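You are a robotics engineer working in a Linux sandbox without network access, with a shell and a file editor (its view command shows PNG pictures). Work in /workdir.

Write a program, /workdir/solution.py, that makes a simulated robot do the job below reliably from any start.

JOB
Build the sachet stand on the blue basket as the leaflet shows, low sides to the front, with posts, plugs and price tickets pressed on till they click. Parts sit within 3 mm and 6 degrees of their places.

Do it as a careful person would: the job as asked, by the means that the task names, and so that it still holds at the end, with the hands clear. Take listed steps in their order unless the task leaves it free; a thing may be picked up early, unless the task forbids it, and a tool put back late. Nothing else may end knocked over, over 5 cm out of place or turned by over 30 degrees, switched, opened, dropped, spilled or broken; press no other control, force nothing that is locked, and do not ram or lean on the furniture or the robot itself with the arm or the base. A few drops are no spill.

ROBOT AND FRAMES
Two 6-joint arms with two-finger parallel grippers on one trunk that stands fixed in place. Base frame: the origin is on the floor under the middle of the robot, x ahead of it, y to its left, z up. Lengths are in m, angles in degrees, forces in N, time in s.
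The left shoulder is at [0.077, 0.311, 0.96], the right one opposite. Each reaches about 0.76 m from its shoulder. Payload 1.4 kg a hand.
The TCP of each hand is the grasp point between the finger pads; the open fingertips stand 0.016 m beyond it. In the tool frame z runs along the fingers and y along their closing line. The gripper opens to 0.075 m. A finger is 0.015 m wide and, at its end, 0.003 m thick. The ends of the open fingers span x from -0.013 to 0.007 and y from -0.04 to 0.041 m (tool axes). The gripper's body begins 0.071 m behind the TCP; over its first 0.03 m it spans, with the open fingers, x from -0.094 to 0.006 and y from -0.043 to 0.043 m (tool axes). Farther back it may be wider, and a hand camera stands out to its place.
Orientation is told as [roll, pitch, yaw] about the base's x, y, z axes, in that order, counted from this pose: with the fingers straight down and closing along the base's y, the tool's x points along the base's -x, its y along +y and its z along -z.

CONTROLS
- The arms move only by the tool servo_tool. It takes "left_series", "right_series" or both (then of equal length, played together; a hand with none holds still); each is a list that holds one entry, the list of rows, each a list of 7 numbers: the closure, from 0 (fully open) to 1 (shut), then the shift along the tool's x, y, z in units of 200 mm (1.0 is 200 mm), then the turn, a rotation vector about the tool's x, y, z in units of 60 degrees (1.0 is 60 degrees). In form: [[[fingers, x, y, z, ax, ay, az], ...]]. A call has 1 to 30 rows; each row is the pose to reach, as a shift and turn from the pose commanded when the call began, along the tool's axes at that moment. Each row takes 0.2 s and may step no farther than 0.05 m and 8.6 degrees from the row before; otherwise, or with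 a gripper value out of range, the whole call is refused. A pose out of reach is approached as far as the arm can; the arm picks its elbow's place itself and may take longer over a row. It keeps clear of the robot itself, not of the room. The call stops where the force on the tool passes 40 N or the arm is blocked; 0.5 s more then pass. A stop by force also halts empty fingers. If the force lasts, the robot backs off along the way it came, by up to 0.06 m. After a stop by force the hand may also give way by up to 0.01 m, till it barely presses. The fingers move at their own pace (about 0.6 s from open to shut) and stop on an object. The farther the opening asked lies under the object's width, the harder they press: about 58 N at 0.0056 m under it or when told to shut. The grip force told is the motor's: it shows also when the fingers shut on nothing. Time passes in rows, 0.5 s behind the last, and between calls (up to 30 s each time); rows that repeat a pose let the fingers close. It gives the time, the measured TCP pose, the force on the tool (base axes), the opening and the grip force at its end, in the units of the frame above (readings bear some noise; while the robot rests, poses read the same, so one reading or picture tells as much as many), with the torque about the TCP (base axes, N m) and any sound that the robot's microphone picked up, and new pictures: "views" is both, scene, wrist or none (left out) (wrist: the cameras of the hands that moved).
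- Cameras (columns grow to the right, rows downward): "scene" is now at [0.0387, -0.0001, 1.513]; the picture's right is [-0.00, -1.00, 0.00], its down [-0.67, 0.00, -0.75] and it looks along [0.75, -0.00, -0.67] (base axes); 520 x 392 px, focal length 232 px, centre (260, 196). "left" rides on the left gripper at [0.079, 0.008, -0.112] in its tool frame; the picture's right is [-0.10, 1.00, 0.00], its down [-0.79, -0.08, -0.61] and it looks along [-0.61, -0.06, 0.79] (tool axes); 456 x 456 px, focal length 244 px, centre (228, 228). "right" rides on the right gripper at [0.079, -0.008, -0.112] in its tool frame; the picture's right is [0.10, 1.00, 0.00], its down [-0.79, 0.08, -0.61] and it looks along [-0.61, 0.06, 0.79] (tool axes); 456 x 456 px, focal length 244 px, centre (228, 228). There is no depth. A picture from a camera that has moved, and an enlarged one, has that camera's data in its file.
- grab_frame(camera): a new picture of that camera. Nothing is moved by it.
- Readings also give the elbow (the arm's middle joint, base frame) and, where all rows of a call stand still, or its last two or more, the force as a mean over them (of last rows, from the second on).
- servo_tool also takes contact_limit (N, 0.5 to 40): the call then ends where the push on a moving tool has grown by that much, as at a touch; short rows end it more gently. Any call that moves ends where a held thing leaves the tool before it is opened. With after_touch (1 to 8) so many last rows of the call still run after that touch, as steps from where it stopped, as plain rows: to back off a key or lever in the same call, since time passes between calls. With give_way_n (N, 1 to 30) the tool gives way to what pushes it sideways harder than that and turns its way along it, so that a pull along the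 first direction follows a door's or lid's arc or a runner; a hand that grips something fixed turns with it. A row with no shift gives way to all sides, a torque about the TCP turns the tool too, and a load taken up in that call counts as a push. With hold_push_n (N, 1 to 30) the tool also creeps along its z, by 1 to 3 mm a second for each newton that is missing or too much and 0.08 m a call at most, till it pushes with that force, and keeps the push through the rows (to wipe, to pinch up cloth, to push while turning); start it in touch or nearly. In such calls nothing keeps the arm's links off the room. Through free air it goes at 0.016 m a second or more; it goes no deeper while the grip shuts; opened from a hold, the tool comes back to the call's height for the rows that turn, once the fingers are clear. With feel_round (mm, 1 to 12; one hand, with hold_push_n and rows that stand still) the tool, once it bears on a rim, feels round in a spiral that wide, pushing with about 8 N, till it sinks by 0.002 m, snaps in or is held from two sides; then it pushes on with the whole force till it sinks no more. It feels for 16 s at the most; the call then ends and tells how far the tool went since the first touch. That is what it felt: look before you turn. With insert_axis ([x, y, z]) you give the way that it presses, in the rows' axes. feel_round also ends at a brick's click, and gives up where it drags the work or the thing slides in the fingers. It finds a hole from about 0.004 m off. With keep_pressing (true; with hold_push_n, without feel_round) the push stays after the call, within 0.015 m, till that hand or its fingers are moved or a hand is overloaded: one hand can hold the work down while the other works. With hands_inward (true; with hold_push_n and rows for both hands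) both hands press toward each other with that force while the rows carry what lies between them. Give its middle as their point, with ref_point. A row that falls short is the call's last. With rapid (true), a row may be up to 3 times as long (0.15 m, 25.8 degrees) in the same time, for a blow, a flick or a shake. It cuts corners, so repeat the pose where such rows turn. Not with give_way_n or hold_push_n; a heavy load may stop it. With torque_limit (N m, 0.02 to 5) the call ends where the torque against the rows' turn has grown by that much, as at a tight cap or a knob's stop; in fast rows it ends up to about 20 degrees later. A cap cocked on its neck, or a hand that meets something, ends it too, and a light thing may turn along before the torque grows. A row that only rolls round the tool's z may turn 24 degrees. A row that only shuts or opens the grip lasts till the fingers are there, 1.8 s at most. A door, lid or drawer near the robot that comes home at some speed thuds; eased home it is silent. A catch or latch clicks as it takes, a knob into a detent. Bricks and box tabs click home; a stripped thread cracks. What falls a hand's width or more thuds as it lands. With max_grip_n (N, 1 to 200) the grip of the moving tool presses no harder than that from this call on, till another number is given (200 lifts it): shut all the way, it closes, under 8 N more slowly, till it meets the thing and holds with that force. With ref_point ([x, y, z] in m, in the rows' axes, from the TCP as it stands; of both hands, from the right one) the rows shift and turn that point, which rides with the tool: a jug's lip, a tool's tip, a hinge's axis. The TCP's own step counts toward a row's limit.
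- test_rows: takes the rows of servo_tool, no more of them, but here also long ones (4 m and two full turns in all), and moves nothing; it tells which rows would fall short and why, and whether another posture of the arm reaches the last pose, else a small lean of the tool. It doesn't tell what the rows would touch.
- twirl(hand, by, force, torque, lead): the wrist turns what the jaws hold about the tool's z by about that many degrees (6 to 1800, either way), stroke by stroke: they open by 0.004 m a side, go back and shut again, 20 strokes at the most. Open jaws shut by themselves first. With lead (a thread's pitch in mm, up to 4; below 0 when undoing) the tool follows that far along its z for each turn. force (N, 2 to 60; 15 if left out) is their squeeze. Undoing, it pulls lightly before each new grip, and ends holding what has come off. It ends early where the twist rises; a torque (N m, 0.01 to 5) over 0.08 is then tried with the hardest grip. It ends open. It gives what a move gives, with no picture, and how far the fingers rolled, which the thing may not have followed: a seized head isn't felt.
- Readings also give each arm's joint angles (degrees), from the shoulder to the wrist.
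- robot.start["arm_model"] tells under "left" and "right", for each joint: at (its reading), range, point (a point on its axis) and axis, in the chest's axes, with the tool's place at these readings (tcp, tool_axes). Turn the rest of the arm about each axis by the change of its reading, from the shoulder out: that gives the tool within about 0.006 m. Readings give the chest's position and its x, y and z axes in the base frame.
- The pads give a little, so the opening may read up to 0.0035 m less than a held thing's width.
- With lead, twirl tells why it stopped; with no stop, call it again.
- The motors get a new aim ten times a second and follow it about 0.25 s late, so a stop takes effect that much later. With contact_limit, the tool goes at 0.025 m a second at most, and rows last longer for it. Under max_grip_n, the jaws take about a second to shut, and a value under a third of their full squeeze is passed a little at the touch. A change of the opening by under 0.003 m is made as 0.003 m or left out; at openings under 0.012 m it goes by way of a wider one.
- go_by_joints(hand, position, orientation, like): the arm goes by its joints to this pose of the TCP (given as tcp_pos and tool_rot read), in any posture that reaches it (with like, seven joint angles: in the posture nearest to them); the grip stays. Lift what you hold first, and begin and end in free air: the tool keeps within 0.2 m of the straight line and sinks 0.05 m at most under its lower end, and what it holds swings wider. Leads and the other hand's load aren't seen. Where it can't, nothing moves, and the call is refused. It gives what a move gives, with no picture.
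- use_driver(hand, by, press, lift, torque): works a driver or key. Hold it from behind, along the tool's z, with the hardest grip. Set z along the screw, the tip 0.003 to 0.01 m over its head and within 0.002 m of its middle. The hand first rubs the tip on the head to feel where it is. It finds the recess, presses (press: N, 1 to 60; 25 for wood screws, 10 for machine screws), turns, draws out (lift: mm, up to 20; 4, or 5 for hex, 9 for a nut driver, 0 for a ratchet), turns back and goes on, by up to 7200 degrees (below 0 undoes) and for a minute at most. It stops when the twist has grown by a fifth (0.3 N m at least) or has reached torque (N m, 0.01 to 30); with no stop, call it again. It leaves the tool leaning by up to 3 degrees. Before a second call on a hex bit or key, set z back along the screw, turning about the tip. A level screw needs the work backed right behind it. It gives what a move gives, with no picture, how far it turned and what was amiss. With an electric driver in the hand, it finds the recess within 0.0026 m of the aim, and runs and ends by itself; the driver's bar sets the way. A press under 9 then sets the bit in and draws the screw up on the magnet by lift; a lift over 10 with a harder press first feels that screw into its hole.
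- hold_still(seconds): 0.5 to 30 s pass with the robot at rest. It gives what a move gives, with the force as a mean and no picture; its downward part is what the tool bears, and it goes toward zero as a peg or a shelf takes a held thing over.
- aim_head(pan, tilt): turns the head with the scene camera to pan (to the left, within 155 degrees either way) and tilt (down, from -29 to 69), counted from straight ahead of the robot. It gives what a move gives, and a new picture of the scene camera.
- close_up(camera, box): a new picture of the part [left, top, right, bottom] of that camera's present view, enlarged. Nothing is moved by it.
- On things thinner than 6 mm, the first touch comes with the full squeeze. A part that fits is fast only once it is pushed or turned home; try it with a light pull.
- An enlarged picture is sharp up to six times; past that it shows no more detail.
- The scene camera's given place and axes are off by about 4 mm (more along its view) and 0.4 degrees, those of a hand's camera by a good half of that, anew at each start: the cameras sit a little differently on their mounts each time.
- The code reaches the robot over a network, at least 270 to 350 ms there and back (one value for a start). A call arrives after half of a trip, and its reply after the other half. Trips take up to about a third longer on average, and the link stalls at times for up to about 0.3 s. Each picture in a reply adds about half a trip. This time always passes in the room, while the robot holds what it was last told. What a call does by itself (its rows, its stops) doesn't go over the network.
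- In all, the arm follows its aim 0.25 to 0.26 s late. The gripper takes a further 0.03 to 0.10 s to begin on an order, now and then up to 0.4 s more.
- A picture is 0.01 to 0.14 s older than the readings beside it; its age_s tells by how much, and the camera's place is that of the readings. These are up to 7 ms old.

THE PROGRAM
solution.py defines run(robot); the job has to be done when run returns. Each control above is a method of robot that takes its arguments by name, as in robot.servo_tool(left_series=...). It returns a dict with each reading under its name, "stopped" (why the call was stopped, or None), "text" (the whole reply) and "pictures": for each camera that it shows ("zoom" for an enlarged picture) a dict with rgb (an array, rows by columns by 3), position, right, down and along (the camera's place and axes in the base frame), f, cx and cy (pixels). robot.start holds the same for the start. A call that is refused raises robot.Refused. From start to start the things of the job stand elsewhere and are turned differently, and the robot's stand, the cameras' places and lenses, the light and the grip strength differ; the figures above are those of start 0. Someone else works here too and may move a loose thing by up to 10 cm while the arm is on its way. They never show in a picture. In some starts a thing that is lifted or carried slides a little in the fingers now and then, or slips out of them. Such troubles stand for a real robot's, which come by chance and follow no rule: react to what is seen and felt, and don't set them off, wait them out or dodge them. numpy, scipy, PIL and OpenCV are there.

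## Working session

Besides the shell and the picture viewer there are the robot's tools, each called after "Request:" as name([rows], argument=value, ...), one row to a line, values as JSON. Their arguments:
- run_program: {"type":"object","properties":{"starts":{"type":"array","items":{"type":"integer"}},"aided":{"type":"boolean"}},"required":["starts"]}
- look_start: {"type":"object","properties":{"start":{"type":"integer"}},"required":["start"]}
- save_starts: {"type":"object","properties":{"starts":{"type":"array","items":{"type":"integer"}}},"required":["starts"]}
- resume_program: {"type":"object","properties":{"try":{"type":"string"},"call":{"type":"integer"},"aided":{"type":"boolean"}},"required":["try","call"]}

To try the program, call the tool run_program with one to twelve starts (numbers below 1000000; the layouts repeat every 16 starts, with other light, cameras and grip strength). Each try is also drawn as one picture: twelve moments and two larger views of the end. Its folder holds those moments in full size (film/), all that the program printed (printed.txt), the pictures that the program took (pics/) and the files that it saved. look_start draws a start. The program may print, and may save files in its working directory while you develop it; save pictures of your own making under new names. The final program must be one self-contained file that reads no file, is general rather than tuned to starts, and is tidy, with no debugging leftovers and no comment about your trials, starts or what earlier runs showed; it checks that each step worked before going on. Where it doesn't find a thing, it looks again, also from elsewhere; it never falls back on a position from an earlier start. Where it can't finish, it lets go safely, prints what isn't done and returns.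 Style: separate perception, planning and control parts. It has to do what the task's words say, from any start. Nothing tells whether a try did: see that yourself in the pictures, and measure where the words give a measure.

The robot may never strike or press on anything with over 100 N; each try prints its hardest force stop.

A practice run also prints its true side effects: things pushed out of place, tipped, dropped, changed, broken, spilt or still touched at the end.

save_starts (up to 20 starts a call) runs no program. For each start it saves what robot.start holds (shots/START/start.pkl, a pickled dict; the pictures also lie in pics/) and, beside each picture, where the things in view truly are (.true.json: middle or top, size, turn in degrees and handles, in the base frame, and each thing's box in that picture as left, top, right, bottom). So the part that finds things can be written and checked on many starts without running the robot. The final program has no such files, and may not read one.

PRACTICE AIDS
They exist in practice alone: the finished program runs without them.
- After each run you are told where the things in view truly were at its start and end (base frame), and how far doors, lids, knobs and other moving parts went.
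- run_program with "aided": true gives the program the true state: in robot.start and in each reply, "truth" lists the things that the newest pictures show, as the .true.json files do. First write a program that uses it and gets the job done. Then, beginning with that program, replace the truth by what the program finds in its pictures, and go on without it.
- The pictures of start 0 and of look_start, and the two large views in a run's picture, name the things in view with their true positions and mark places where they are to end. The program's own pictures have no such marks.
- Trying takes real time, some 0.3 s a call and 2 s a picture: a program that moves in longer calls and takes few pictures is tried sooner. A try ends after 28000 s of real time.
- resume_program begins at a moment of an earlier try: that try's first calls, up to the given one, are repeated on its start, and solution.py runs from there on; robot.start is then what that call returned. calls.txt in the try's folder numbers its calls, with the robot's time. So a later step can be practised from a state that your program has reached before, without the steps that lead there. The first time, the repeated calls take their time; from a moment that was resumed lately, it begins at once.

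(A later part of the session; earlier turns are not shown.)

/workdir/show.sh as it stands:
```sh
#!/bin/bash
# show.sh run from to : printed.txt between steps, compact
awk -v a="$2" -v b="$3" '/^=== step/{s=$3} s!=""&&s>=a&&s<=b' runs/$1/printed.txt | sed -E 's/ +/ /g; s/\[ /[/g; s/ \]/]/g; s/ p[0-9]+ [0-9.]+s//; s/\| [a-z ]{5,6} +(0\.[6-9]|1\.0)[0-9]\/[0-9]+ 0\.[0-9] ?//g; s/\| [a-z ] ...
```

Request:
run_program(starts=[17,18,19,20,21,22,23,24,25,26,27,28])

```text
start 17: the program ran to its end; ended at 1980 s after 838 calls; force stops 0; side effects: none; picture: runs/019_start17/film.png
truly, at the start (base frame, m): blue basket middle [0.613, -0.067, 0.762], turned -75.0 degrees; basket divider middle [0.481, -0.231, 0.774], turned -92.0 degrees; red basket middle [0.699, 0.212, 0.762], turned -79.0 degrees; basket divider middle [0.48, -0.271, 0.774], turned -92.0 degrees; green basket middle [0.691, -0.333, 0.762], turned -93.0 degrees; basket divider middle [0.479, -0.311, 0.774], turned -92.0 degrees; header sign middle [0.75, -0.063, 0.781], turned -89.0 degrees; blue price ticket middle [0.465, -0.008, 0.769], turned -87.0 degrees; blue post middle [0.5, 0.31, 0.788], turned -118.0 degrees; blue post middle [0.481, 0.274, 0.788], turned -118.0 degrees; blue post middle [0.463, 0.239, 0.788], turned -118.0 degrees; blue post middle [0.444, 0.204, 0.788], turned -118.0 degrees; red price ticket middle [0.458, 0.108, 0.769], turned -87.0 degrees; red post middle [0.539, 0.289, 0.788], turned -118.0 degrees; red post middle [0.52, 0.254, 0.788], turned -118.0 degrees; red post middle [0.501, 0.218, 0.788], turned -118.0 degrees
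truly, at the end (base frame, m): blue basket middle [0.6, -0.088, 0.762], turned -69.0 degrees; basket divider middle [0.599, -0.089, 0.97], turned -69.0 degrees; red basket middle [0.599, -0.089, 0.862], turned -69.0 degrees; basket divider middle [0.6, -0.089, 0.87], turned -69.0 degrees; green basket middle [0.598, -0.089, 0.962], turned -69.0 degrees; basket divider middle [0.6, -0.089, 0.77], turned -69.0 degrees; header sign middle [0.654, -0.068, 1.004], turned -69.0 degrees; blue price ticket middle [0.528, -0.068, 0.773], turned -69.0 degrees; blue post middle [0.51, -0.021, 0.812], turned -155.0 degrees; blue post middle [0.622, 0.022, 0.812], turned -140.0 degrees; blue post middle [0.578, -0.199, 0.812], turned -148.0 degrees; blue post middle [0.69, -0.156, 0.812], turned -148.0 degrees; red price ticket middle [0.527, -0.068, 0.873], turned -70.0 degrees; red post middle [0.509, -0.021, 0.912], turned -150.0 degrees; red post middle [0.621, 0.022, 0.912], turned -140.0 degrees; red post middle [0.577, -0.199, 0.912], turned -148.0 degrees

start 18: the program ran to its end; ended at 2035 s after 833 calls; force stops 0; side effects: none; picture: runs/019_start18/film.png
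truly, at the start (base frame, m): blue basket middle [0.641, -0.047, 0.762], turned -89.0 degrees; basket divider middle [0.466, -0.224, 0.774], turned -92.0 degrees; red basket middle [0.798, 0.2, 0.762], turned -74.0 degrees; basket divider middle [0.465, -0.264, 0.774], turned -92.0 degrees; green basket middle [0.689, -0.314, 0.762], turned -73.0 degrees; basket divider middle [0.463, -0.304, 0.774], turned -92.0 degrees; header sign middle [0.775, -0.05, 0.781], turned -99.0 degrees; blue price ticket middle [0.485, -0.081, 0.769], turned -82.0 degrees; blue post middle [0.438, 0.239, 0.788], turned -68.0 degrees; blue post middle [0.453, 0.202, 0.788], turned -68.0 degrees; blue post middle [0.468, 0.165, 0.788], turned -68.0 degrees; blue post middle [0.483, 0.128, 0.788], turned -68.0 degrees; red price ticket middle [0.469, 0.034, 0.769], turned -82.0 degrees; red post middle [0.478, 0.256, 0.788], turned -68.0 degrees; red post middle [0.493, 0.219, 0.788], turned -68.0 degrees; red post middle [0.509, 0.182, 0.788], turned -68.0 degrees
truly, at the end (base frame, m): blue basket middle [0.627, -0.04, 0.762], turned -92.0 degrees; basket divider middle [0.625, -0.039, 0.97], turned -92.0 degrees; red basket middle [0.627, -0.04, 0.862], turned -92.0 degrees; basket divider middle [0.627, -0.039, 0.87], turned -92.0 degrees; green basket middle [0.626, -0.039, 0.962], turned -92.0 degrees; basket divider middle [0.628, -0.04, 0.77], turned -92.0 degrees; header sign middle [0.686, -0.04, 1.004], turned -92.0 degrees; blue price ticket middle [0.568, 0.007, 0.773], turned -92.0 degrees; blue post middle [0.57, 0.057, 0.812], turned -84.0 degrees; blue post middle [0.69, 0.053, 0.812], turned -112.0 degrees; blue post middle [0.564, -0.133, 0.812], turned -112.0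 degrees; blue post middle [0.684, -0.137, 0.812], turned -101.0 degrees; red price ticket middle [0.568, 0.007, 0.873], turned -92.0 degrees; red post middle [0.57, 0.057, 0.912], turned -91.0 degrees; red post middle [0.689, 0.054, 0.912], turned -101.0 degrees; red post middle [0.564, -0.133, 0.912], turned -92.0 degrees

start 19: the program ran to its end; ended at 1788 s after 767 calls; force stops 0; side effects: none; picture: runs/019_start19/film.png
truly, at the start (base frame, m): blue basket middle [0.593, -0.05, 0.762], turned -83.0 degrees; basket divider middle [0.479, -0.209, 0.774], turned -89.0 degrees; red basket middle [0.685, 0.211, 0.762], turned -81.0 degrees; basket divider middle [0.48, -0.249, 0.774], turned -89.0 degrees; green basket middle [0.651, -0.351, 0.762], turned -84.0 degrees; basket divider middle [0.48, -0.289, 0.774], turned -89.0 degrees; header sign middle [0.759, -0.108, 0.781], turned -84.0 degrees; blue price ticket middle [0.466, -0.133, 0.769], turned -89.0 degrees; blue post middle [0.435, 0.239, 0.788], turned -66.0 degrees; blue post middle [0.451, 0.203, 0.788], turned -66.0 degrees; blue post middle [0.468, 0.166, 0.788], turned -66.0 degrees; blue post middle [0.484, 0.13, 0.788], turned -66.0 degrees; red price ticket middle [0.463, -0.017, 0.769], turned -89.0 degrees; red post middle [0.476, 0.257, 0.788], turned -66.0 degrees; red post middle [0.492, 0.221, 0.788], turned -66.0 degrees; red post middle [0.508, 0.184, 0.788], turned -66.0 degrees
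truly, at the end (base frame, m): blue basket middle [0.587, -0.053, 0.762], turned -82.0 degrees; basket divider middle [0.587, -0.054, 0.97], turned -82.0 degrees; red basket middle [0.587, -0.054, 0.862], turned -82.0 degrees; basket divider middle [0.588, -0.054, 0.87], turned -82.0 degrees; green basket middle [0.587, -0.054, 0.962], turned -82.0 degrees; basket divider middle [0.588, -0.053, 0.77], turned -82.0 degrees; header sign middle [0.646, -0.046, 1.004], turned -82.0 degrees; blue price ticket middle [0.522, -0.017, 0.773], turned -83.0 degrees; blue post middle [0.515, 0.033, 0.812], turned -94.0 degrees; blue post middle [0.634, 0.049, 0.812], turned -102.0 degrees; blue post middle [0.541, -0.156, 0.812], turned -103.0 degrees; blue post middle [0.66, -0.14, 0.812], turned -92.0 degrees; red price ticket middle [0.522, -0.017, 0.873], turned -82.0 degrees; red post middle [0.515, 0.032, 0.912], turned -91.0 degrees; red post middle [0.634, 0.049, 0.912], turned -101.0 degrees; red post middle [0.541, -0.156, 0.912], turned -89.0 degrees

start 20: the program ran to its end; ended at 2562 s after 1060 calls; force stops 0; side effects: none; picture: runs/019_start20/film.png
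truly, at the start (base frame, m): blue basket middle [0.602, -0.068, 0.762], turned -90.0 degrees; basket divider middle [0.498, -0.239, 0.774], turned -77.0 degrees; red basket middle [0.762, 0.247, 0.762], turned -105.0 degrees; basket divider middle [0.507, -0.278, 0.774], turned -77.0 degrees; green basket middle [0.684, -0.358, 0.762], turned -99.0 degrees; basket divider middle [0.517, -0.317, 0.774], turned -77.0 degrees; header sign middle [0.784, -0.083, 0.781], turned -107.0 degrees; blue price ticket middle [0.495, -0.142, 0.769], turned -89.0 degrees; blue post middle [0.469, 0.209, 0.788], turned -93.0 degrees; blue post middle [0.467, 0.169, 0.788], turned -93.0 degrees; blue post middle [0.465, 0.129, 0.788], turned -93.0 degrees; blue post middle [0.463, 0.089, 0.788], turned -93.0 degrees; red price ticket middle [0.493, -0.026, 0.769], turned -89.0 degrees; red post middle [0.513, 0.206, 0.788], turned -93.0 degrees; red post middle [0.511, 0.166, 0.788], turned -93.0 degrees; red post middle [0.509, 0.126, 0.788], turned -93.0 degrees
truly, at the end (base frame, m): blue basket middle [0.604, -0.062, 0.762], turned -92.0 degrees; basket divider middle [0.603, -0.061, 0.97], turned -92.0 degrees; red basket middle [0.604, -0.062, 0.862], turned -92.0 degrees; basket divider middle [0.604, -0.062, 0.87], turned -92.0 degrees; green basket middle [0.603, -0.061, 0.962], turned -92.0 degrees; basket divider middle [0.605, -0.063, 0.77], turned -92.0 degrees; header sign middle [0.663, -0.063, 1.004], turned -92.0 degrees; blue price ticket middle [0.545, -0.016, 0.773], turned -92.0 degrees; blue post middle [0.547, 0.034, 0.812], turned -107.0 degrees; blue post middle [0.667, 0.031, 0.812], turned -113.0 degrees; blue post middle [0.541, -0.156, 0.812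], turned -133.0 degrees; blue post middle [0.661, -0.159, 0.812], turned -133.0 degrees; red price ticket middle [0.545, -0.015, 0.873], turned -91.0 degrees; red post middle [0.546, 0.035, 0.912], turned -113.0 degrees; red post middle [0.666, 0.031, 0.912], turned -102.0 degrees; red post middle [0.541, -0.155, 0.912], turned -133.0 degrees

start 21: the program ran to its end; ended at 1932 s after 790 calls; force stops 0; side effects: none; picture: runs/019_start21/film.png
truly, at the start (base frame, m): blue basket middle [0.607, -0.054, 0.762], turned -83.0 degrees; basket divider middle [0.507, -0.229, 0.774], turned -95.0 degrees; red basket middle [0.704, 0.257, 0.762], turned -76.0 degrees; green basket middle [0.671, -0.335, 0.762], turned -79.0 degrees; basket divider middle [0.499, -0.309, 0.774], turned -95.0 degrees; header sign middle [0.745, -0.036, 0.781], turned -83.0 degrees; blue price ticket middle [0.459, -0.139, 0.769], turned -93.0 degrees; blue post middle [0.447, 0.284, 0.788], turned -97.0 degrees; blue post middle [0.442, 0.244, 0.788], turned -97.0 degrees; blue post middle [0.437, 0.205, 0.788], turned -97.0 degrees; blue post middle [0.433, 0.165, 0.788], turned -97.0 degrees; red price ticket middle [0.466, -0.023, 0.769], turned -93.0 degrees; red post middle [0.49, 0.279, 0.788], turned -97.0 degrees; red post middle [0.486, 0.239, 0.788], turned -97.0 degrees; red post middle [0.481, 0.2, 0.788], turned -97.0 degrees; red post middle [0.476, 0.16, 0.788], turned -97.0 degrees
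truly, at the end (base frame, m): blue basket middle [0.593, -0.068, 0.762], turned -75.0 degrees; basket divider middle [0.592, -0.069, 0.97], turned -74.0 degrees; red basket middle [0.593, -0.068, 0.862], turned -74.0 degrees; basket divider middle [0.594, -0.068, 0.87], turned -74.0 degrees; green basket middle [0.592, -0.069, 0.962], turned -74.0 degrees; basket divider middle [0.593, -0.068, 0.77], turned -75.0 degrees; header sign middle [0.65, -0.053, 1.004], turned -74.0 degrees; blue price ticket middle [0.523, -0.041, 0.773], turned -74.0 degrees; blue post middle [0.51, 0.008, 0.812], turned -119.0 degrees; blue post middle [0.626, 0.04, 0.812], turned -114.0 degrees; blue post middle [0.561, -0.175, 0.812], turned -124.0 degrees; blue post middle [0.676, -0.144, 0.812], turned -125.0 degrees; red price ticket middle [0.523, -0.041, 0.873], turned -74.0 degrees; red post middle [0.51, 0.007, 0.912], turned -115.0 degrees; red post middle [0.625, 0.039, 0.912], turned -104.0 degrees; red post middle [0.561, -0.176, 0.912], turned -124.0 degrees

start 22: the program ran to its end; ended at 2027 s after 799 calls; force stops 0; side effects: none; picture: runs/019_start22/film.png
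truly, at the start (base frame, m): blue basket middle [0.637, -0.045, 0.762], turned -86.0 degrees; basket divider middle [0.49, -0.209, 0.774], turned -96.0 degrees; red basket middle [0.659, 0.215, 0.762], turned -94.0 degrees; basket divider middle [0.485, -0.249, 0.774], turned -96.0 degrees; green basket middle [0.676, -0.329, 0.762], turned -97.0 degrees; basket divider middle [0.481, -0.289, 0.774], turned -96.0 degrees; header sign middle [0.758, -0.05, 0.781], turned -90.0 degrees; blue price ticket middle [0.505, -0.12, 0.769], turned -81.0 degrees; blue post middle [0.462, 0.225, 0.788], turned -79.0 degrees; blue post middle [0.469, 0.186, 0.788], turned -79.0 degrees; blue post middle [0.476, 0.147, 0.788], turned -79.0 degrees; blue post middle [0.484, 0.107, 0.788], turned -79.0 degrees; red price ticket middle [0.486, -0.006, 0.769], turned -81.0 degrees; red post middle [0.505, 0.233, 0.788], turned -79.0 degrees; red post middle [0.512, 0.194, 0.788], turned -79.0 degrees; red post middle [0.52, 0.155, 0.788], turned -79.0 degrees
truly, at the end (base frame, m): blue basket middle [0.648, -0.029, 0.762], turned -85.0 degrees; basket divider middle [0.646, -0.028, 0.97], turned -85.0 degrees; red basket middle [0.647, -0.029, 0.862], turned -85.0 degrees; basket divider middle [0.648, -0.028, 0.87], turned -85.0 degrees; green basket middle [0.647, -0.028, 0.962], turned -85.0 degrees; basket divider middle [0.648, -0.029, 0.77], turned -85.0 degrees; header sign middle [0.707, -0.023, 1.004], turned -85.0 degrees; blue price ticket middle [0.584, 0.011, 0.773], turned -86.0 degrees; blue post middle [0.58, 0.06, 0.812], turned -96.0 degrees; blue post middle [0.596, -0.129, 0.812], turned -114.0 degrees; blue post middle [0.715, -0.119, 0.812], turned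 -105.0 degrees; red price ticket middle [0.584, 0.011, 0.873], turned -85.0 degrees; red post middle [0.58, 0.061, 0.912], turned -95.0 degrees; red post middle [0.699, 0.071, 0.912], turned -94.0 degrees; red post middle [0.595, -0.128, 0.912], turned -104.0 degrees; red post middle [0.715, -0.119, 0.912], turned -106.0 degrees

start 23: the program ran to its end; ended at 2015 s after 788 calls; force stops 0; side effects: none; picture: runs/019_start23/film.png
truly, at the start (base frame, m): blue basket middle [0.641, -0.074, 0.762], turned -88.0 degrees; basket divider middle [0.479, -0.179, 0.774], turned -88.0 degrees; red basket middle [0.72, 0.195, 0.762], turned -80.0 degrees; basket divider middle [0.48, -0.219, 0.774], turned -88.0 degrees; green basket middle [0.676, -0.368, 0.762], turned -72.0 degrees; basket divider middle [0.482, -0.259, 0.774], turned -88.0 degrees; header sign middle [0.757, -0.055, 0.781], turned -94.0 degrees; blue price ticket middle [0.473, -0.044, 0.769], turned -112.0 degrees; blue post middle [0.462, 0.282, 0.788], turned -88.0 degrees; blue post middle [0.464, 0.242, 0.788], turned -88.0 degrees; blue post middle [0.466, 0.202, 0.788], turned -88.0 degrees; blue post middle [0.467, 0.162, 0.788], turned -88.0 degrees; red price ticket middle [0.516, 0.063, 0.769], turned -112.0 degrees; red post middle [0.506, 0.283, 0.788], turned -88.0 degrees; red post middle [0.508, 0.243, 0.788], turned -88.0 degrees; red post middle [0.51, 0.204, 0.788], turned -88.0 degrees
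truly, at the end (base frame, m): blue basket middle [0.641, -0.065, 0.762], turned -92.0 degrees; basket divider middle [0.64, -0.063, 0.97], turned -92.0 degrees; red basket middle [0.641, -0.064, 0.862], turned -92.0 degrees; basket divider middle [0.642, -0.064, 0.87], turned -92.0 degrees; green basket middle [0.641, -0.064, 0.962], turned -92.0 degrees; basket divider middle [0.642, -0.065, 0.77], turned -92.0 degrees; header sign middle [0.701, -0.066, 1.004], turned -92.0 degrees; blue price ticket middle [0.583, -0.018, 0.773], turned -92.0 degrees; blue post middle [0.585, 0.032, 0.812], turned -112.0 degrees; blue post middle [0.705, 0.028, 0.812], turned -153.0 degrees; blue post middle [0.578, -0.158, 0.812], turned -132.0 degrees; blue post middle [0.698, -0.162, 0.812], turned -133.0 degrees; red price ticket middle [0.583, -0.017, 0.873], turned -92.0 degrees; red post middle [0.585, 0.033, 0.912], turned -112.0 degrees; red post middle [0.705, 0.028, 0.912], turned -132.0 degrees; red post middle [0.578, -0.157, 0.912], turned -133.0 degrees

start 24: the program ran to its end; ended at 2261 s after 877 calls; force stops 0; side effects: none; picture: runs/019_start24/film.png
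truly, at the start (base frame, m): blue basket middle [0.622, -0.045, 0.762], turned -86.0 degrees; basket divider middle [0.463, -0.231, 0.774], turned -96.0 degrees; red basket middle [0.706, 0.228, 0.762], turned -56.0 degrees; basket divider middle [0.458, -0.271, 0.774], turned -96.0 degrees; green basket middle [0.689, -0.311, 0.762], turned -92.0 degrees; basket divider middle [0.454, -0.311, 0.774], turned -96.0 degrees; header sign middle [0.74, -0.052, 0.781], turned -89.0 degrees; blue price ticket middle [0.471, -0.11, 0.769], turned -94.0 degrees; blue post middle [0.445, 0.283, 0.788], turned -84.0 degrees; blue post middle [0.449, 0.244, 0.788], turned -84.0 degrees; blue post middle [0.453, 0.204, 0.788], turned -84.0 degrees; blue post middle [0.457, 0.164, 0.788], turned -84.0 degrees; red price ticket middle [0.479, 0.006, 0.769], turned -94.0 degrees; red post middle [0.488, 0.288, 0.788], turned -84.0 degrees; red post middle [0.493, 0.248, 0.788], turned -84.0 degrees; red post middle [0.497, 0.208, 0.788], turned -84.0 degrees
truly, at the end (base frame, m): blue basket middle [0.618, -0.066, 0.762], turned -90.0 degrees; basket divider middle [0.616, -0.066, 0.97], turned -91.0 degrees; red basket middle [0.618, -0.066, 0.862], turned -91.0 degrees; basket divider middle [0.618, -0.067, 0.87], turned -91.0 degrees; green basket middle [0.617, -0.066, 0.962], turned -91.0 degrees; basket divider middle [0.619, -0.067, 0.77], turned -90.0 degrees; header sign middle [0.677, -0.067, 1.004], turned -91.0 degrees; blue price ticket middle [0.558, -0.021, 0.773], turned -90.0 degrees; blue post middle [0.559, 0.029, 0.812], turned -113.0 degrees; blue post middle [0.557, -0.161, 0.812], turned -122.0 degrees; blue post middle [0.677, -0.162, 0.812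], turned -123.0 degrees; red price ticket middle [0.558, -0.021, 0.873], turned -91.0 degrees; red post middle [0.559, 0.029, 0.912], turned -110.0 degrees; red post middle [0.679, 0.028, 0.912], turned -112.0 degrees; red post middle [0.557, -0.161, 0.912], turned -120.0 degrees; red post middle [0.677, -0.162, 0.912], turned -119.0 degrees

start 25: the program ran to its end; ended at 2063 s after 848 calls; force stops 0; side effects: none; picture: runs/019_start25/film.png
truly, at the start (base frame, m): blue basket middle [0.622, -0.078, 0.762], turned -94.0 degrees; basket divider middle [0.509, -0.233, 0.774], turned -94.0 degrees; red basket middle [0.666, 0.203, 0.762], turned -90.0 degrees; basket divider middle [0.506, -0.273, 0.774], turned -94.0 degrees; green basket middle [0.695, -0.35, 0.762], turned -108.0 degrees; basket divider middle [0.503, -0.312, 0.774], turned -94.0 degrees; header sign middle [0.763, -0.076, 0.781], turned -82.0 degrees; blue price ticket middle [0.499, -0.082, 0.769], turned -74.0 degrees; blue post middle [0.473, 0.24, 0.788], turned -85.0 degrees; blue post middle [0.477, 0.2, 0.788], turned -85.0 degrees; blue post middle [0.48, 0.16, 0.788], turned -85.0 degrees; blue post middle [0.484, 0.121, 0.788], turned -85.0 degrees; red price ticket middle [0.467, 0.029, 0.769], turned -74.0 degrees; red post middle [0.517, 0.244, 0.788], turned -85.0 degrees; red post middle [0.52, 0.204, 0.788], turned -85.0 degrees; red post middle [0.524, 0.164, 0.788], turned -85.0 degrees
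truly, at the end (base frame, m): blue basket middle [0.623, -0.075, 0.762], turned -97.0 degrees; basket divider middle [0.622, -0.073, 0.97], turned -97.0 degrees; red basket middle [0.623, -0.074, 0.862], turned -97.0 degrees; basket divider middle [0.623, -0.074, 0.87], turned -97.0 degrees; green basket middle [0.622, -0.074, 0.962], turned -97.0 degrees; basket divider middle [0.624, -0.075, 0.77], turned -97.0 degrees; header sign middle [0.682, -0.081, 1.004], turned -97.0 degrees; blue price ticket middle [0.569, -0.023, 0.773], turned -97.0 degrees; blue post middle [0.575, 0.027, 0.812], turned -102.0 degrees; blue post middle [0.694, 0.012, 0.812], turned -116.0 degrees; blue post middle [0.552, -0.162, 0.812], turned -126.0 degrees; blue post middle [0.671, -0.176, 0.812], turned -126.0 degrees; red price ticket middle [0.569, -0.022, 0.873], turned -98.0 degrees; red post middle [0.575, 0.027, 0.912], turned -117.0 degrees; red post middle [0.551, -0.161, 0.912], turned -117.0 degrees; red post middle [0.67, -0.176, 0.912], turned -118.0 degrees

start 26: the program ran to its end; ended at 2371 s after 969 calls; force stops 0; side effects: none; picture: runs/019_start26/film.png
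truly, at the start (base frame, m): blue basket middle [0.62, -0.071, 0.762], turned -89.0 degrees; basket divider middle [0.467, -0.243, 0.774], turned -92.0 degrees; red basket middle [0.682, 0.211, 0.762], turned -106.0 degrees; basket divider middle [0.465, -0.283, 0.774], turned -92.0 degrees; green basket middle [0.646, -0.35, 0.762], turned -93.0 degrees; basket divider middle [0.464, -0.323, 0.774], turned -92.0 degrees; header sign middle [0.789, -0.093, 0.781], turned -61.0 degrees; blue price ticket middle [0.46, -0.087, 0.769], turned -93.0 degrees; blue post middle [0.491, 0.224, 0.788], turned -99.0 degrees; blue post middle [0.484, 0.185, 0.788], turned -99.0 degrees; blue post middle [0.478, 0.145, 0.788], turned -99.0 degrees; blue post middle [0.472, 0.106, 0.788], turned -99.0 degrees; red price ticket middle [0.467, 0.029, 0.769], turned -93.0 degrees; red post middle [0.534, 0.217, 0.788], turned -99.0 degrees; red post middle [0.528, 0.178, 0.788], turned -99.0 degrees; red post middle [0.522, 0.138, 0.788], turned -99.0 degrees
truly, at the end (base frame, m): blue basket middle [0.621, -0.088, 0.762], turned -94.0 degrees; basket divider middle [0.62, -0.087, 0.97], turned -94.0 degrees; red basket middle [0.621, -0.088, 0.862], turned -94.0 degrees; basket divider middle [0.622, -0.088, 0.87], turned -94.0 degrees; green basket middle [0.621, -0.088, 0.962], turned -94.0 degrees; basket divider middle [0.622, -0.088, 0.77], turned -94.0 degrees; header sign middle [0.68, -0.092, 1.004], turned -94.0 degrees; blue price ticket middle [0.564, -0.038, 0.773], turned -94.0 degrees; blue post middle [0.568, 0.011, 0.812], turned -135.0 degrees; blue post middle [0.555, -0.178, 0.812], turned -143.0 degrees; blue post middle [0.674, -0.186, 0.812],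 turned -136.0 degrees; red price ticket middle [0.565, -0.038, 0.873], turned -94.0 degrees; red post middle [0.568, 0.011, 0.912], turned -124.0 degrees; red post middle [0.555, -0.178, 0.912], turned -135.0 degrees; red post middle [0.674, -0.187, 0.912], turned -135.0 degrees; green price ticket middle [0.564, -0.039, 0.974], turned -94.0 degrees

start 27: the program ran to its end; ended at 1929 s after 795 calls; force stops 0; side effects: none; picture: runs/019_start27/film.png
truly, at the start (base frame, m): blue basket middle [0.609, -0.071, 0.762], turned -87.0 degrees; basket divider middle [0.476, -0.232, 0.774], turned -104.0 degrees; red basket middle [0.736, 0.209, 0.762], turned -104.0 degrees; basket divider middle [0.466, -0.27, 0.774], turned -104.0 degrees; green basket middle [0.678, -0.356, 0.762], turned -104.0 degrees; basket divider middle [0.457, -0.309, 0.774], turned -104.0 degrees; header sign middle [0.736, -0.07, 0.781], turned -91.0 degrees; blue price ticket middle [0.474, -0.104, 0.769], turned -83.0 degrees; blue post middle [0.488, 0.234, 0.788], turned -102.0 degrees; blue post middle [0.48, 0.195, 0.788], turned -102.0 degrees; blue post middle [0.472, 0.156, 0.788], turned -102.0 degrees; blue post middle [0.464, 0.117, 0.788], turned -102.0 degrees; red price ticket middle [0.459, 0.011, 0.769], turned -83.0 degrees; red post middle [0.531, 0.225, 0.788], turned -102.0 degrees; red post middle [0.523, 0.186, 0.788], turned -102.0 degrees; red post middle [0.515, 0.147, 0.788], turned -102.0 degrees
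truly, at the end (base frame, m): blue basket middle [0.604, -0.073, 0.762], turned -92.0 degrees; basket divider middle [0.604, -0.071, 0.97], turned -92.0 degrees; red basket middle [0.604, -0.072, 0.862], turned -92.0 degrees; basket divider middle [0.605, -0.072, 0.87], turned -92.0 degrees; green basket middle [0.604, -0.072, 0.962], turned -92.0 degrees; basket divider middle [0.605, -0.073, 0.77], turned -92.0 degrees; header sign middle [0.664, -0.074, 1.004], turned -92.0 degrees; blue price ticket middle [0.546, -0.025, 0.773], turned -92.0 degrees; blue post middle [0.548, 0.025, 0.812], turned -115.0 degrees; blue post middle [0.668, 0.02, 0.812], turned -122.0 degrees; blue post middle [0.541, -0.165, 0.812], turned -142.0 degrees; blue post middle [0.661, -0.17, 0.812], turned -142.0 degrees; red price ticket middle [0.546, -0.025, 0.873], turned -92.0 degrees; red post middle [0.548, 0.025, 0.912], turned -132.0 degrees; red post middle [0.668, 0.02, 0.912], turned -122.0 degrees; red post middle [0.541, -0.165, 0.912], turned -142.0 degrees

start 28: the program ran to its end; ended at 2157 s after 906 calls; force stops 0; side effects: none; picture: runs/019_start28/film.png
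truly, at the start (base frame, m): blue basket middle [0.601, -0.056, 0.762], turned -93.0 degrees; basket divider middle [0.527, -0.209, 0.774], turned -93.0 degrees; red basket middle [0.72, 0.207, 0.762], turned -81.0 degrees; basket divider middle [0.525, -0.249, 0.774], turned -93.0 degrees; green basket middle [0.677, -0.363, 0.762], turned -93.0 degrees; basket divider middle [0.523, -0.289, 0.774], turned -93.0 degrees; header sign middle [0.782, -0.077, 0.781], turned -82.0 degrees; blue price ticket middle [0.449, -0.092, 0.769], turned -92.0 degrees; blue post middle [0.451, 0.221, 0.788], turned -77.0 degrees; blue post middle [0.46, 0.182, 0.788], turned -77.0 degrees; blue post middle [0.47, 0.143, 0.788], turned -77.0 degrees; blue post middle [0.479, 0.104, 0.788], turned -77.0 degrees; red price ticket middle [0.453, 0.023, 0.769], turned -92.0 degrees; red post middle [0.494, 0.231, 0.788], turned -77.0 degrees; red post middle [0.503, 0.192, 0.788], turned -77.0 degrees; red post middle [0.512, 0.153, 0.788], turned -77.0 degrees
truly, at the end (base frame, m): blue basket middle [0.581, -0.056, 0.762], turned -88.0 degrees; basket divider middle [0.582, -0.055, 0.97], turned -88.0 degrees; red basket middle [0.581, -0.055, 0.862], turned -88.0 degrees; basket divider middle [0.582, -0.055, 0.87], turned -88.0 degrees; green basket middle [0.581, -0.055, 0.962], turned -88.0 degrees; basket divider middle [0.581, -0.056, 0.77], turned -88.0 degrees; header sign middle [0.641, -0.052, 1.004], turned -88.0 degrees; blue price ticket middle [0.519, -0.013, 0.773], turned -88.0 degrees; blue post middle [0.517, 0.037, 0.812], turned -93.0 degrees; blue post middle [0.637, 0.041, 0.812], turned -98.0 degrees; blue post middle [0.524, -0.153, 0.812], turned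 -98.0 degrees; blue post middle [0.644, -0.149, 0.812], turned -99.0 degrees; red price ticket middle [0.52, -0.012, 0.873], turned -88.0 degrees; red post middle [0.518, 0.038, 0.912], turned -89.0 degrees; red post middle [0.638, 0.042, 0.912], turned -98.0 degrees; red post middle [0.525, -0.152, 0.912], turned -99.0 degrees
```

```bash
cd /workdir; cp -r src bak/src_019; for s in 17 18 19 20 21 22 23 24 25 26 27 28; do f=runs/019_start$s/printed.txt; echo "-- $s snaps $(grep -c 'heard: snap' $f) steps $(grep -c '^=== step' $f) $(grep -E '^calls' $f | cut -c1-50)"; grep -E "again|!!|Trouble:|Error|^=== step" $f | grep -v "\['heard: snap'\]" | grep -B1 -vE "^=== step" | grep -v '^--' | cut -c1-170; done
```

```text
-- 17 snaps 13 steps 19 calls 838 pics 236 real 3220 s cpu 202            
-- 18 snaps 13 steps 19 calls 833 pics 231 real 3163 s cpu 229            
-- 19 snaps 13 steps 19 calls 767 pics 221 real 2888 s cpu 187            
-- 20 snaps 13 steps 21 calls 1060 pics 282 real 3780 s cpu 260           
=== step 7 red ticket call 392 time 889.4 cpu 112
the red ticket did not click; looking again
=== step 17 white plug call 885 time 2065.0 cpu 224
the white plug went down beside its place; looking again
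-- 21 snaps 13 steps 19 calls 790 pics 228 real 3090 s cpu 205            
-- 22 snaps 13 steps 19 calls 799 pics 222 real 3187 s cpu 250            
-- 23 snaps 13 steps 19 calls 788 pics 227 real 3229 s cpu 233            
-- 24 snaps 13 steps 21 calls 877 pics 271 real 3510 s cpu 287            
=== step 7 red ticket call 308 time 750.0 cpu 113
the red ticket went down beside its place; looking again
=== step 16 yellow header call 688 time 1679.2 cpu 179
no hand can take the yellow header; looking again
-- 25 snaps 13 steps 19 calls 848 pics 233 real 3281 s cpu 200            
-- 26 snaps 13 steps 21 calls 969 pics 266 real 3674 s cpu 270            
=== step 4 blue post call 183 time 441.2 cpu 79
the blue post did not click; looking again
=== step 16 yellow header call 737 time 1707.0 cpu 171
no hand can take the yellow header; looking again
-- 27 snaps 13 steps 19 calls 795 pics 228 real 3172 s cpu 257            
-- 28 snaps 13 steps 20 calls 906 pics 257 real 3392 s cpu 238            
=== step 16 yellow header call 728 time 1692.9 cpu 186
no hand can take the yellow header; looking again
```

View /workdir/runs/019_start20/film.png

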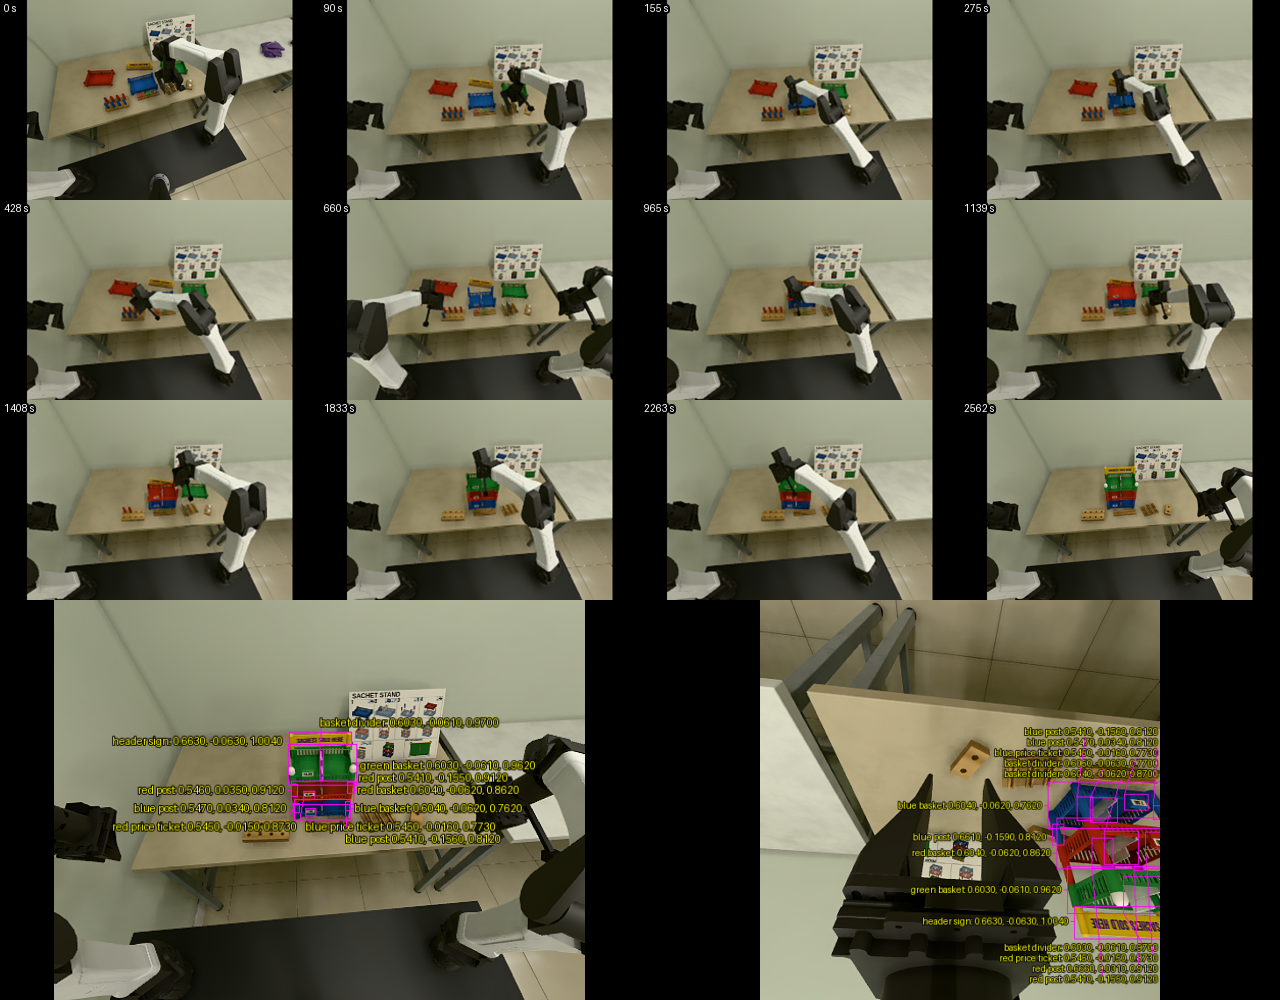

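```bash
cd /workdir && ./show.sh 019_start20 7 7 | cut -c1-170 | grep -vE "bear (7|10|15|17|19|21) " | head -90
```

```text
=== step 7 red ticket call 392 time 889.4 cpu 112
 hold right red ticket tilt 48 hd 0 [-7 0 34] q [40 39 108 -13 27 29]
 fit074 c398 0.94/567 | right [-0.4 -1.2 0.2][0 -0.3 0.2] 
 settle 1 [-0.2 1.4 0.4] [0.2 -0.2 -0.1]
 fit075 c401 0.87/557 | right [0 0.4 -0.3][0 0 -0.1] 
 settle 1 [0 -0.7 -0.2] [0.1 0.1 0]
 width 0.037
 fit076 c404 0.88/517 | right [0.2 0.3 0.1][0 0 0] | grip [0.1 0 -0.6][-0.2 -0.2 0.3] 0.97/58
 fit077 c410 0.91/1381 | right [0.2 0.1 -0.1][-0.1 0.1 -0.1] | header 0.75/87 2.1 | post r 0.99/226 1.0 | grip [-0.2 0 0.3][-0.2 0.7 -0.4] 0.93/238
 fit078 c412 0.96/193 | right [-0.5 0.3 -0.3][-0.1 -0.1 0] | grip [-0.2 0 0.2][0 2.5 0] 0.92/39
 seen c412 [-1.8 0.9 43.1] [2.6 0 0.3] F 
 fit079 c416 0.94/709 | right [0.1 -0.6 1][0.2 0.1 0] | header 0.70/10 1.7 | grip [-0.4 0 0.4][0 1.7 -0.1] 0.99/194
 seen c416 [0.4 0.5 25.7] [1.8 0.2 -0.2] F 
 settle 2 [0 -0.2 -1.1] [0.2 0.2 -0.3]
 settle c418 [-0.4 -0.4 16.4] [0.2 0.4 0] F [3.7 2.7 -0.9]
 shift c419 [-1.3 0.1 9.7] [0 0.3 0] F [-0.9 -0.5 2.0]
 shift c420 [-1.3 0.3 4.3] [0.1 0.4 0] F [0.5 0.8 2.4]
 shift c421 [-0.8 0.6 2.8] [0.1 0.4 0] F [-0.6 -0.7 4.0]
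 fit080 c422 0.98/327 | right [-0.5 0.1 0][0 -0.2 0.1] | grip [0 0 -0.1][0 -0.1 0] 1.00/46
 seen c422 [-1.3 0.2 3.3] [-0.2 0.4 0.1] F 
 bear 4 c423 [-1.2 1 3.2] [-0.3 0.2 0.3] F [-3.6 -2.0 5.0]
 bear 0 c426 [-2.1 1.1 3] [-0.3 0.3 0.2] F [-1.9 -1.1 2.2]
 fingers c428 [-2.5 0.8 3.2] [-0.2 0.4 0.2] F [-0.9 -2.1 -0.6]
 shift c429 [0 0 0] [0 0 0] F [1.6 0.2 -2.5]
 fit081 c432 0.91/765 | right [0.7 -1 0.3][0 0.2 0] | red ti 0.99/71 1.9
 seen c432 [1.1 0.1 1.6] [-4 -0.1 0.7] F 
 settle 1 [-0.2 -0.2 0.5] [0 0.2 -0.1]
 settle c433 [1.1 0.1 1.6] [-4 -0.1 0.7] F [0.5 0.0 2.3]
 fingers c434 [1.1 0.1 1.6] [-4 -0.1 0.7] F [-1.1 -1.3 0.4]
 bear 4 c436 [1.1 0.1 1.6] [-4 -0.1 0.7] F [-1.5 -1.4 5.5]
 bear 0 c439 [1.1 0.1 1.6] [-4 -0.1 0.7] F [-1.7 -2.0 1.6]
 shift c440 [1.1 0.1 1.6] [-4 -0.1 0.7] F [-0.1 -0.2 -3.3]
the red ticket did not click; looking again
 fit082 c445 0.92/266 
 fit083 c446 1.00/116 | green 1.00/116 1.5
 fit084 c446 0.95/66 | header 0.95/66 1.9
 fit085 c447 0.99/219 
 fit086 c447 0.95/115 
 fit087 c447 0.83/169 | divide 0.83/169 1.3
 fit088 c447 0.96/82 
 fit089 c447 0.93/1822 | scene camera [0 0 0][0 0 0] 
 survey: missing []
=== step 7 red ticket call 447 time 1022.7 cpu 127
 hold right red ticket tilt 32 hd 0 [-5 0 36] q [33 44 67 34 17 28]
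 fingers c448 [1.1 0.1 1.6] [-4 -0.1 0.7] F [2.7 -0.8 1.1]
 fit090 c451 0.98/210 | right [-0.7 0.9 -0.8][-0.1 -0.2 0] 
 seen c451 [1.1 0.1 1.6] [-4 -0.1 0.7] F 
 settle 1 [0 0.8 -0.5] [0 -0.3 0.1]
 settle c452 [1.1 0.1 1.6] [-4 -0.1 0.7] F [5.5 3.4 0.7]
 fit091 c454 0.98/281 | right [0.6 0.4 -0.3][0 0.1 -0.1] 
 seen c454 [1.1 0.1 1.6] [-4 -0.1 0.7] F 
 settle 3 [0.8 -1.1 1.1] [0.3 0.2 -0.2]
 settle c457 [1.1 0.1 1.6] [-4 -0.1 0.7] F [1.4 1.0 1.2]
 width 0.0371
 fingers c458 [1.1 0.1 1.6] [-4 -0.1 0.7] F [0.1 0.6 0.6]
 fit092 c459 0.97/283 | right [0 0.2 0.1][0 0 0] | grip [-0.6 0 -1][-0.1 0 0.1] 1.00/14
 seen c459 [1.2 -0.5 2.7] [-4 -0.3 0.7] F 
 fit093 c465 0.95/571 | right [-0.2 0.2 -0.1][0 0 0] | green 1.00/3 1.8 | grip [-0.3 0.1 -0.2][0.3 2.3 0.4] 0.83/121
 fit094 c467 0.97/225 | right [-0.1 -0.1 0.1][0.1 0 0] | grip [-0.2 0 0.1][-0.2 1.1 -0.3] 1.00/24
 seen c467 [-0.2 1.5 42.8] [1 -0.1 0.2] F 
 fit095 c471 0.97/707 | right [0.4 -0.2 0.2][0 0.1 0] | grip [0.1 0 0][0.2 -1 0.2] 0.99/80
 seen c471 [-0.1 0.2 24.3] [-1 -0.2 -0.3] F 
 settle 3 [-0.4 0.6 0.2] [0 -0.2 0.1]
 settle c474 [-0.6 0.6 17.7] [-0.2 -0.1 -0.1] F [-0.1 0.3 2.0]
 shift c475 [-0.3 1.9 11.6] [0.1 -0.3 0.1] F [-1.1 1.5 1.6]
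 shift c476 [0 2.2 6.9] [0.3 -0.2 0.1] F [-0.8 -0.1 1.0]
 shift c477 [1.1 2.7 1.5] [0 -0.3 0] F [2.5 3.0 4.4]
 fit096 c478 0.98/283 | right [-0.1 0.1 -0.2][0 -0.1 0] | grip [0 0 -0.1][0 0.1 0] 1.00/14
 seen c478 [0.4 2.7 1.8] [0 -0.2 0] F 
 settle 2 [-0.2 0.9 -0.5] [-0.4 -0.3 0]
 settle c480 [0.3 1.1 2.3] [-0.3 -0.4 0.2] F [5.7 4.4 1.0]
 fit097 c481 0.97/282 | right [0.1 -0.1 0.5][0 0 0] | grip [0 0 -0.1][0 0.1 0] 1.00/14
 seen c481 [0.5 0.2 1.8] [-0.2 -0.3 0.4] F 
 bear 4 c482 [0.2 1.3 0.5] [0 -0.4 0.5] F [-5.6 -3.6 3.9]
 !! call 484 ['heard: snap']
 bear 0 c485 [1.2 0.9 0.4] [-0.2 -0.1 0.2] F [0.2 -0.6 1.9]
 fingers c487 [1.7 1.6 3.1] [-0.4 -0.3 0.2] F [1.5 1.1 0.9]
 shift c488 [0 0 0] [0 0 0] F [-6.2 -3.7 -2.1]
```

```bash
cd /workdir && ./show.sh 019_start20 7 7 | grep -E "c42[3-6]" | cut -c1-100; echo; ./show.sh 019_start26 4 4 | cut -c1-150 | sed -n '9,45p' | grep -v "^ fit0[0-9][0-9] c[0-9]* [0-9./]* *$"; echo; ./show.sh 019_start20 17 17 | cut -c1-150 | sed -n '1,24p'; echo;  ./show.sh 019_start24 7 7 | cut -c1-150 | sed -n '9,24p'
```

```text
 bear 4 c423 [-1.2 1 3.2] [-0.3 0.2 0.3] F [-3.6 -2.0 5.0]
 bear 7 c424 [-1.4 2 3] [-0.2 0.1 0.3] F [-2.0 -2.8 7.6]
 bear 10 c425 [-1.9 3.8 2.3] [-0.1 -0.1 0.5] F [0.2 0.1 12.0]
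 bear 0 c426 [-2.1 1.1 3] [-0.3 0.3 0.2] F [-1.9 -1.1 2.2]

 fit047 c200 0.95/784 | right [-0.1 0.3 0.5][-0.1 -0.1 -0.1] | grip [-0.1 0.2 0.7][-0.1 1.4 -0.2] 0.92/119
 fit048 c202 0.92/189 | right [-0.8 -1.6 0.2][0 -0.1 0.2] | grip [-0.2 0.1 0.7][-0.2 -0.7 0.2] 0.74/57
 seen c202 [1.2 2.1 43.5] [-0.7 -0.7 0] F 
 fit049 c206 0.97/876 | right [-0.3 1 0][0 0.1 0] | grip [0 0 -0.1][0 1 0] 0.91/156
 seen c206 [-2.7 -0.7 20] [1.1 0.4 -0.2] F 
 settle 3 [-0.8 0.2 -1.8] [0 0.4 0]
 settle c209 [-1.1 0.1 14.7] [0.3 0.1 0] F [-4.3 -3.0 1.6]
 shift c210 [0.1 0.5 9.2] [0 0.1 0.1] F [-0.3 -0.1 0.9]
 shift c211 [0 0.3 5.5] [0 0.1 0] F [1.7 -0.3 1.7]
 shift c212 [-0.6 0.4 1.6] [0 0.1 0.1] F [-0.2 -0.6 1.4]
 fit050 c213 0.88/244 | right [0 -0.6 0.4][0 0 0.1] | header 0.98/86 1.3 | grip [-0.2 0 0][0 -0.1 0] 0.64/39
 seen c213 [0.6 0.2 1.6] [-0.1 0 0.1] F 
 bear 4 c214 [2 1.4 1.2] [-0.5 -0.3 0.2] F [1.1 -0.1 6.3]
 bear 7 c215 [2 2.2 1.3] [-0.7 -0.4 0.4] F [0.5 -0.9 8.7]
 bear 10 c216 [0.9 3.1 -0.1] [-0.5 -0.3 0.5] F [0.0 0.7 10.4]
 bear 13 c217 [0.6 4.4 -0.4] [-0.3 -0.4 0.7] F [0.6 1.0 13.6]
 bear 0 c218 [1.7 1.1 1.9] [-0.5 -0.2 0.2] F [-4.6 -2.6 0.5]
 fingers c220 [1.6 1.1 2.5] [-0.4 -0.3 0] F [-2.0 -1.2 0.3]
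 shift c221 [0 0 0] [0 0 0] F [-0.4 -0.5 -1.8]
 fit051 c224 0.98/781 | right [0.7 1.1 0.3][0 0 -0.1] | header 0.97/119 1.2 | blue p 0.92/156 1.8
 seen c224 [-1.2 -0.4 1.3] [2.1 1 0] F 
 settle 1 [-0.3 -0.2 -0.6] [0.1 0.3 0]
 settle c225 [-1.2 -0.4 1.3] [2.1 1 0] F [1.4 0.2 0.9]
 fingers c226 [-1.2 -0.4 1.3] [2.1 1 0] F [1.5 0.2 1.1]
 bear 4 c228 [-1.2 -0.4 1.3] [2.1 1 0] F [2.5 1.8 4.6]
 bear 7 c229 [-1.2 -0.4 1.3] [2.1 1 0] F [-2.9 -0.9 8.0]
 bear 10 c230 [-1.2 -0.4 1.3] [2.1 1 0] F [2.3 -0.1 10.0]
 bear 13 c231 [-1.2 -0.4 1.3] [2.1 1 0] F [-1.8 -1.4 13.5]
 bear 0 c232 [-1.2 -0.4 1.3] [2.1 1 0] F [-4.9 -3.8 0.1]
 shift c233 [-1.2 -0.4 1.3] [2.1 1 0] F [-0.8 -0.4 -2.9]
the blue post did not click; looking again
 fit055 c241 1.00/131 | header 1.00/131 1.6

=== step 17 white plug call 885 time 2065.0 cpu 224
 hold right white plug tilt 52 hd 0 [-8 0 31] q [-17 32 133 -40 -1 0]
 fit175 c889 0.94/156 | right [1.5 -0.2 -1.3][-0.1 0.2 0.1] 
 settle 2 [0.3 0.4 0.8] [-0.1 0.1 0.2]
 fit176 c893 0.91/170 | right [-0.2 -0.4 -0.5][0.1 0 0] 
 settle 1 [-0.4 1 -0.5] [0.1 0.1 0]
 width 0.0204
 fit177 c896 0.89/169 | right [0.1 -0.3 -0.2][0.1 0 0.1] | grip [-0.5 0.1 -0.7][-0.3 -0.7 0.4] 0.60/15
 fit178 c902 0.93/454 | right [0.5 0.3 0.4][0 0 -0.1] | divide 0.97/97 1.2 | grip [1.8 0 -2.6][0.3 -5.7 -0.3] 0.83/119
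 fit179 c906 0.93/246 | right [4.3 3.1 1.7][0.2 0.7 0.4] | blue b 0.94/216 4.0 | grip [0 0.1 -0.3][0.2 1.9 -0.5] 0.90/30
 seen c906 [-14.7 -16.3 29.9] [1.9 2.7 0] F 
 fit180 c910 0.78/583 | right [0.5 -1.5 0.4][0.4 -0.1 0.4] | blue b 0.78/494 2.1 | grip [-0.1 -0.1 0.2][-0.2 -1.2 0.4] 0.74/89
 seen c910 [0.1 0.3 7.2] [0.4 0 0.3] F 
 settle 8 [-1.9 -0.8 1.3] [-0.2 -0.2 -0.1]
 settle c918 [-1.7 -1.1 17.8] [-0.1 -0.1 0.2] F [-1.3 -0.5 0.3]
 shift c920 [-0.6 -1.8 20.9] [-1 -0.5 0.2] F [-4.1 -2.6 -3.2]
 shift c921 [-0.4 -0.7 27.7] [-1.9 -1.6 0.2] F [9.6 7.1 4.4]
 shift c922 [-1.1 -0.1 23.1] [-1.7 -1.4 0.2] F [6.5 3.9 2.5]
 fit181 c928 0.79/622 | right [0.2 0.5 -0.9][-0.1 0.1 -0.1] | blue b 0.83/478 2.9 | grip [0.6 0 -1][0.3 2.1 -0.3] 0.67/144
 fit182 c928 0.85/605 | right [3.1 2.2 -4][-0.9 0.3 -0.6] | blue b 0.95/470 7.0 | grip [1.3 1 6.4][-2.5 1.5 2.3] 0.47/135
 fit183 c928 0.88/590 | right [3.1 2.2 -4][-0.9 0.3 -0.6] | blue b 0.95/470 7.0 | grip [4 0.8 4.6][-1.4 1.3 1.1] 0.60/120
 seen c928 [-1.6 0.6 9.7] [2.3 -0.4 -0.1] F 
 settle 6 [1.1 0.8 -1.8] [0 0.4 -0.3]
 settle c934 [-0.1 0.7 14.7] [0.1 0.4 0.1] F [4.9 3.9 1.5]

 fit098 c328 0.87/968 | right [0.2 0.4 0][0 -0.1 0] | header 0.61/49 1.7 | grip [1.2 -0.1 -0.9][0 -2.6 -0.3] 0.95/209
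 fit099 c330 0.91/196 | right [-0.3 -0.7 -0.6][-0.1 0.1 0] | grip [0 0.1 0.4][-0.4 -0.1 -0.3] 0.93/27
 seen c330 [-2.5 -0.4 43.8] [0 0.1 0.5] F 
 fit100 c334 0.96/565 | right [0.3 0.1 0][-0.1 0.1 -0.2] | grip [0 -0.1 -0.3][0.3 -0.4 0.5] 0.99/85
 seen c334 [-0.4 -2.8 19] [0.4 0 -0.6] F 
 settle 6 [0.8 0 -2.2] [0.3 -0.1 -0.1]
 settle c340 [0.6 -0.2 15.3] [-0.1 0.2 -0.1] F [-1.0 -1.3 1.2]
 shift c341 [5.2 2.8 14.8] [-1.2 -0.4 -0.1] F [4.7 3.2 6.0]
 shift c342 [5.5 2.5 9.8] [-1.4 -0.4 0] F [1.9 1.1 2.5]
 shift c343 [5.4 2.8 6.4] [-1.3 -0.5 0.1] F [0.3 -0.6 1.8]
 shift c344 [5.4 2.8 0.8] [-1.3 -0.5 0.1] F [-0.2 0.1 1.7]
 fit101 c345 0.93/229 | right [-0.5 -0.7 0][0.1 0 0.1] | grip [0.1 0 0][0 0.1 0] 1.00/16
 seen c345 [5.9 1.9 1] [-1.3 -0.5 -0.2] F 
the red ticket went down beside its place; looking again
 fit102 c351 0.97/232 
 fit103 c352 0.95/111 | green 0.95/111 1.3
```

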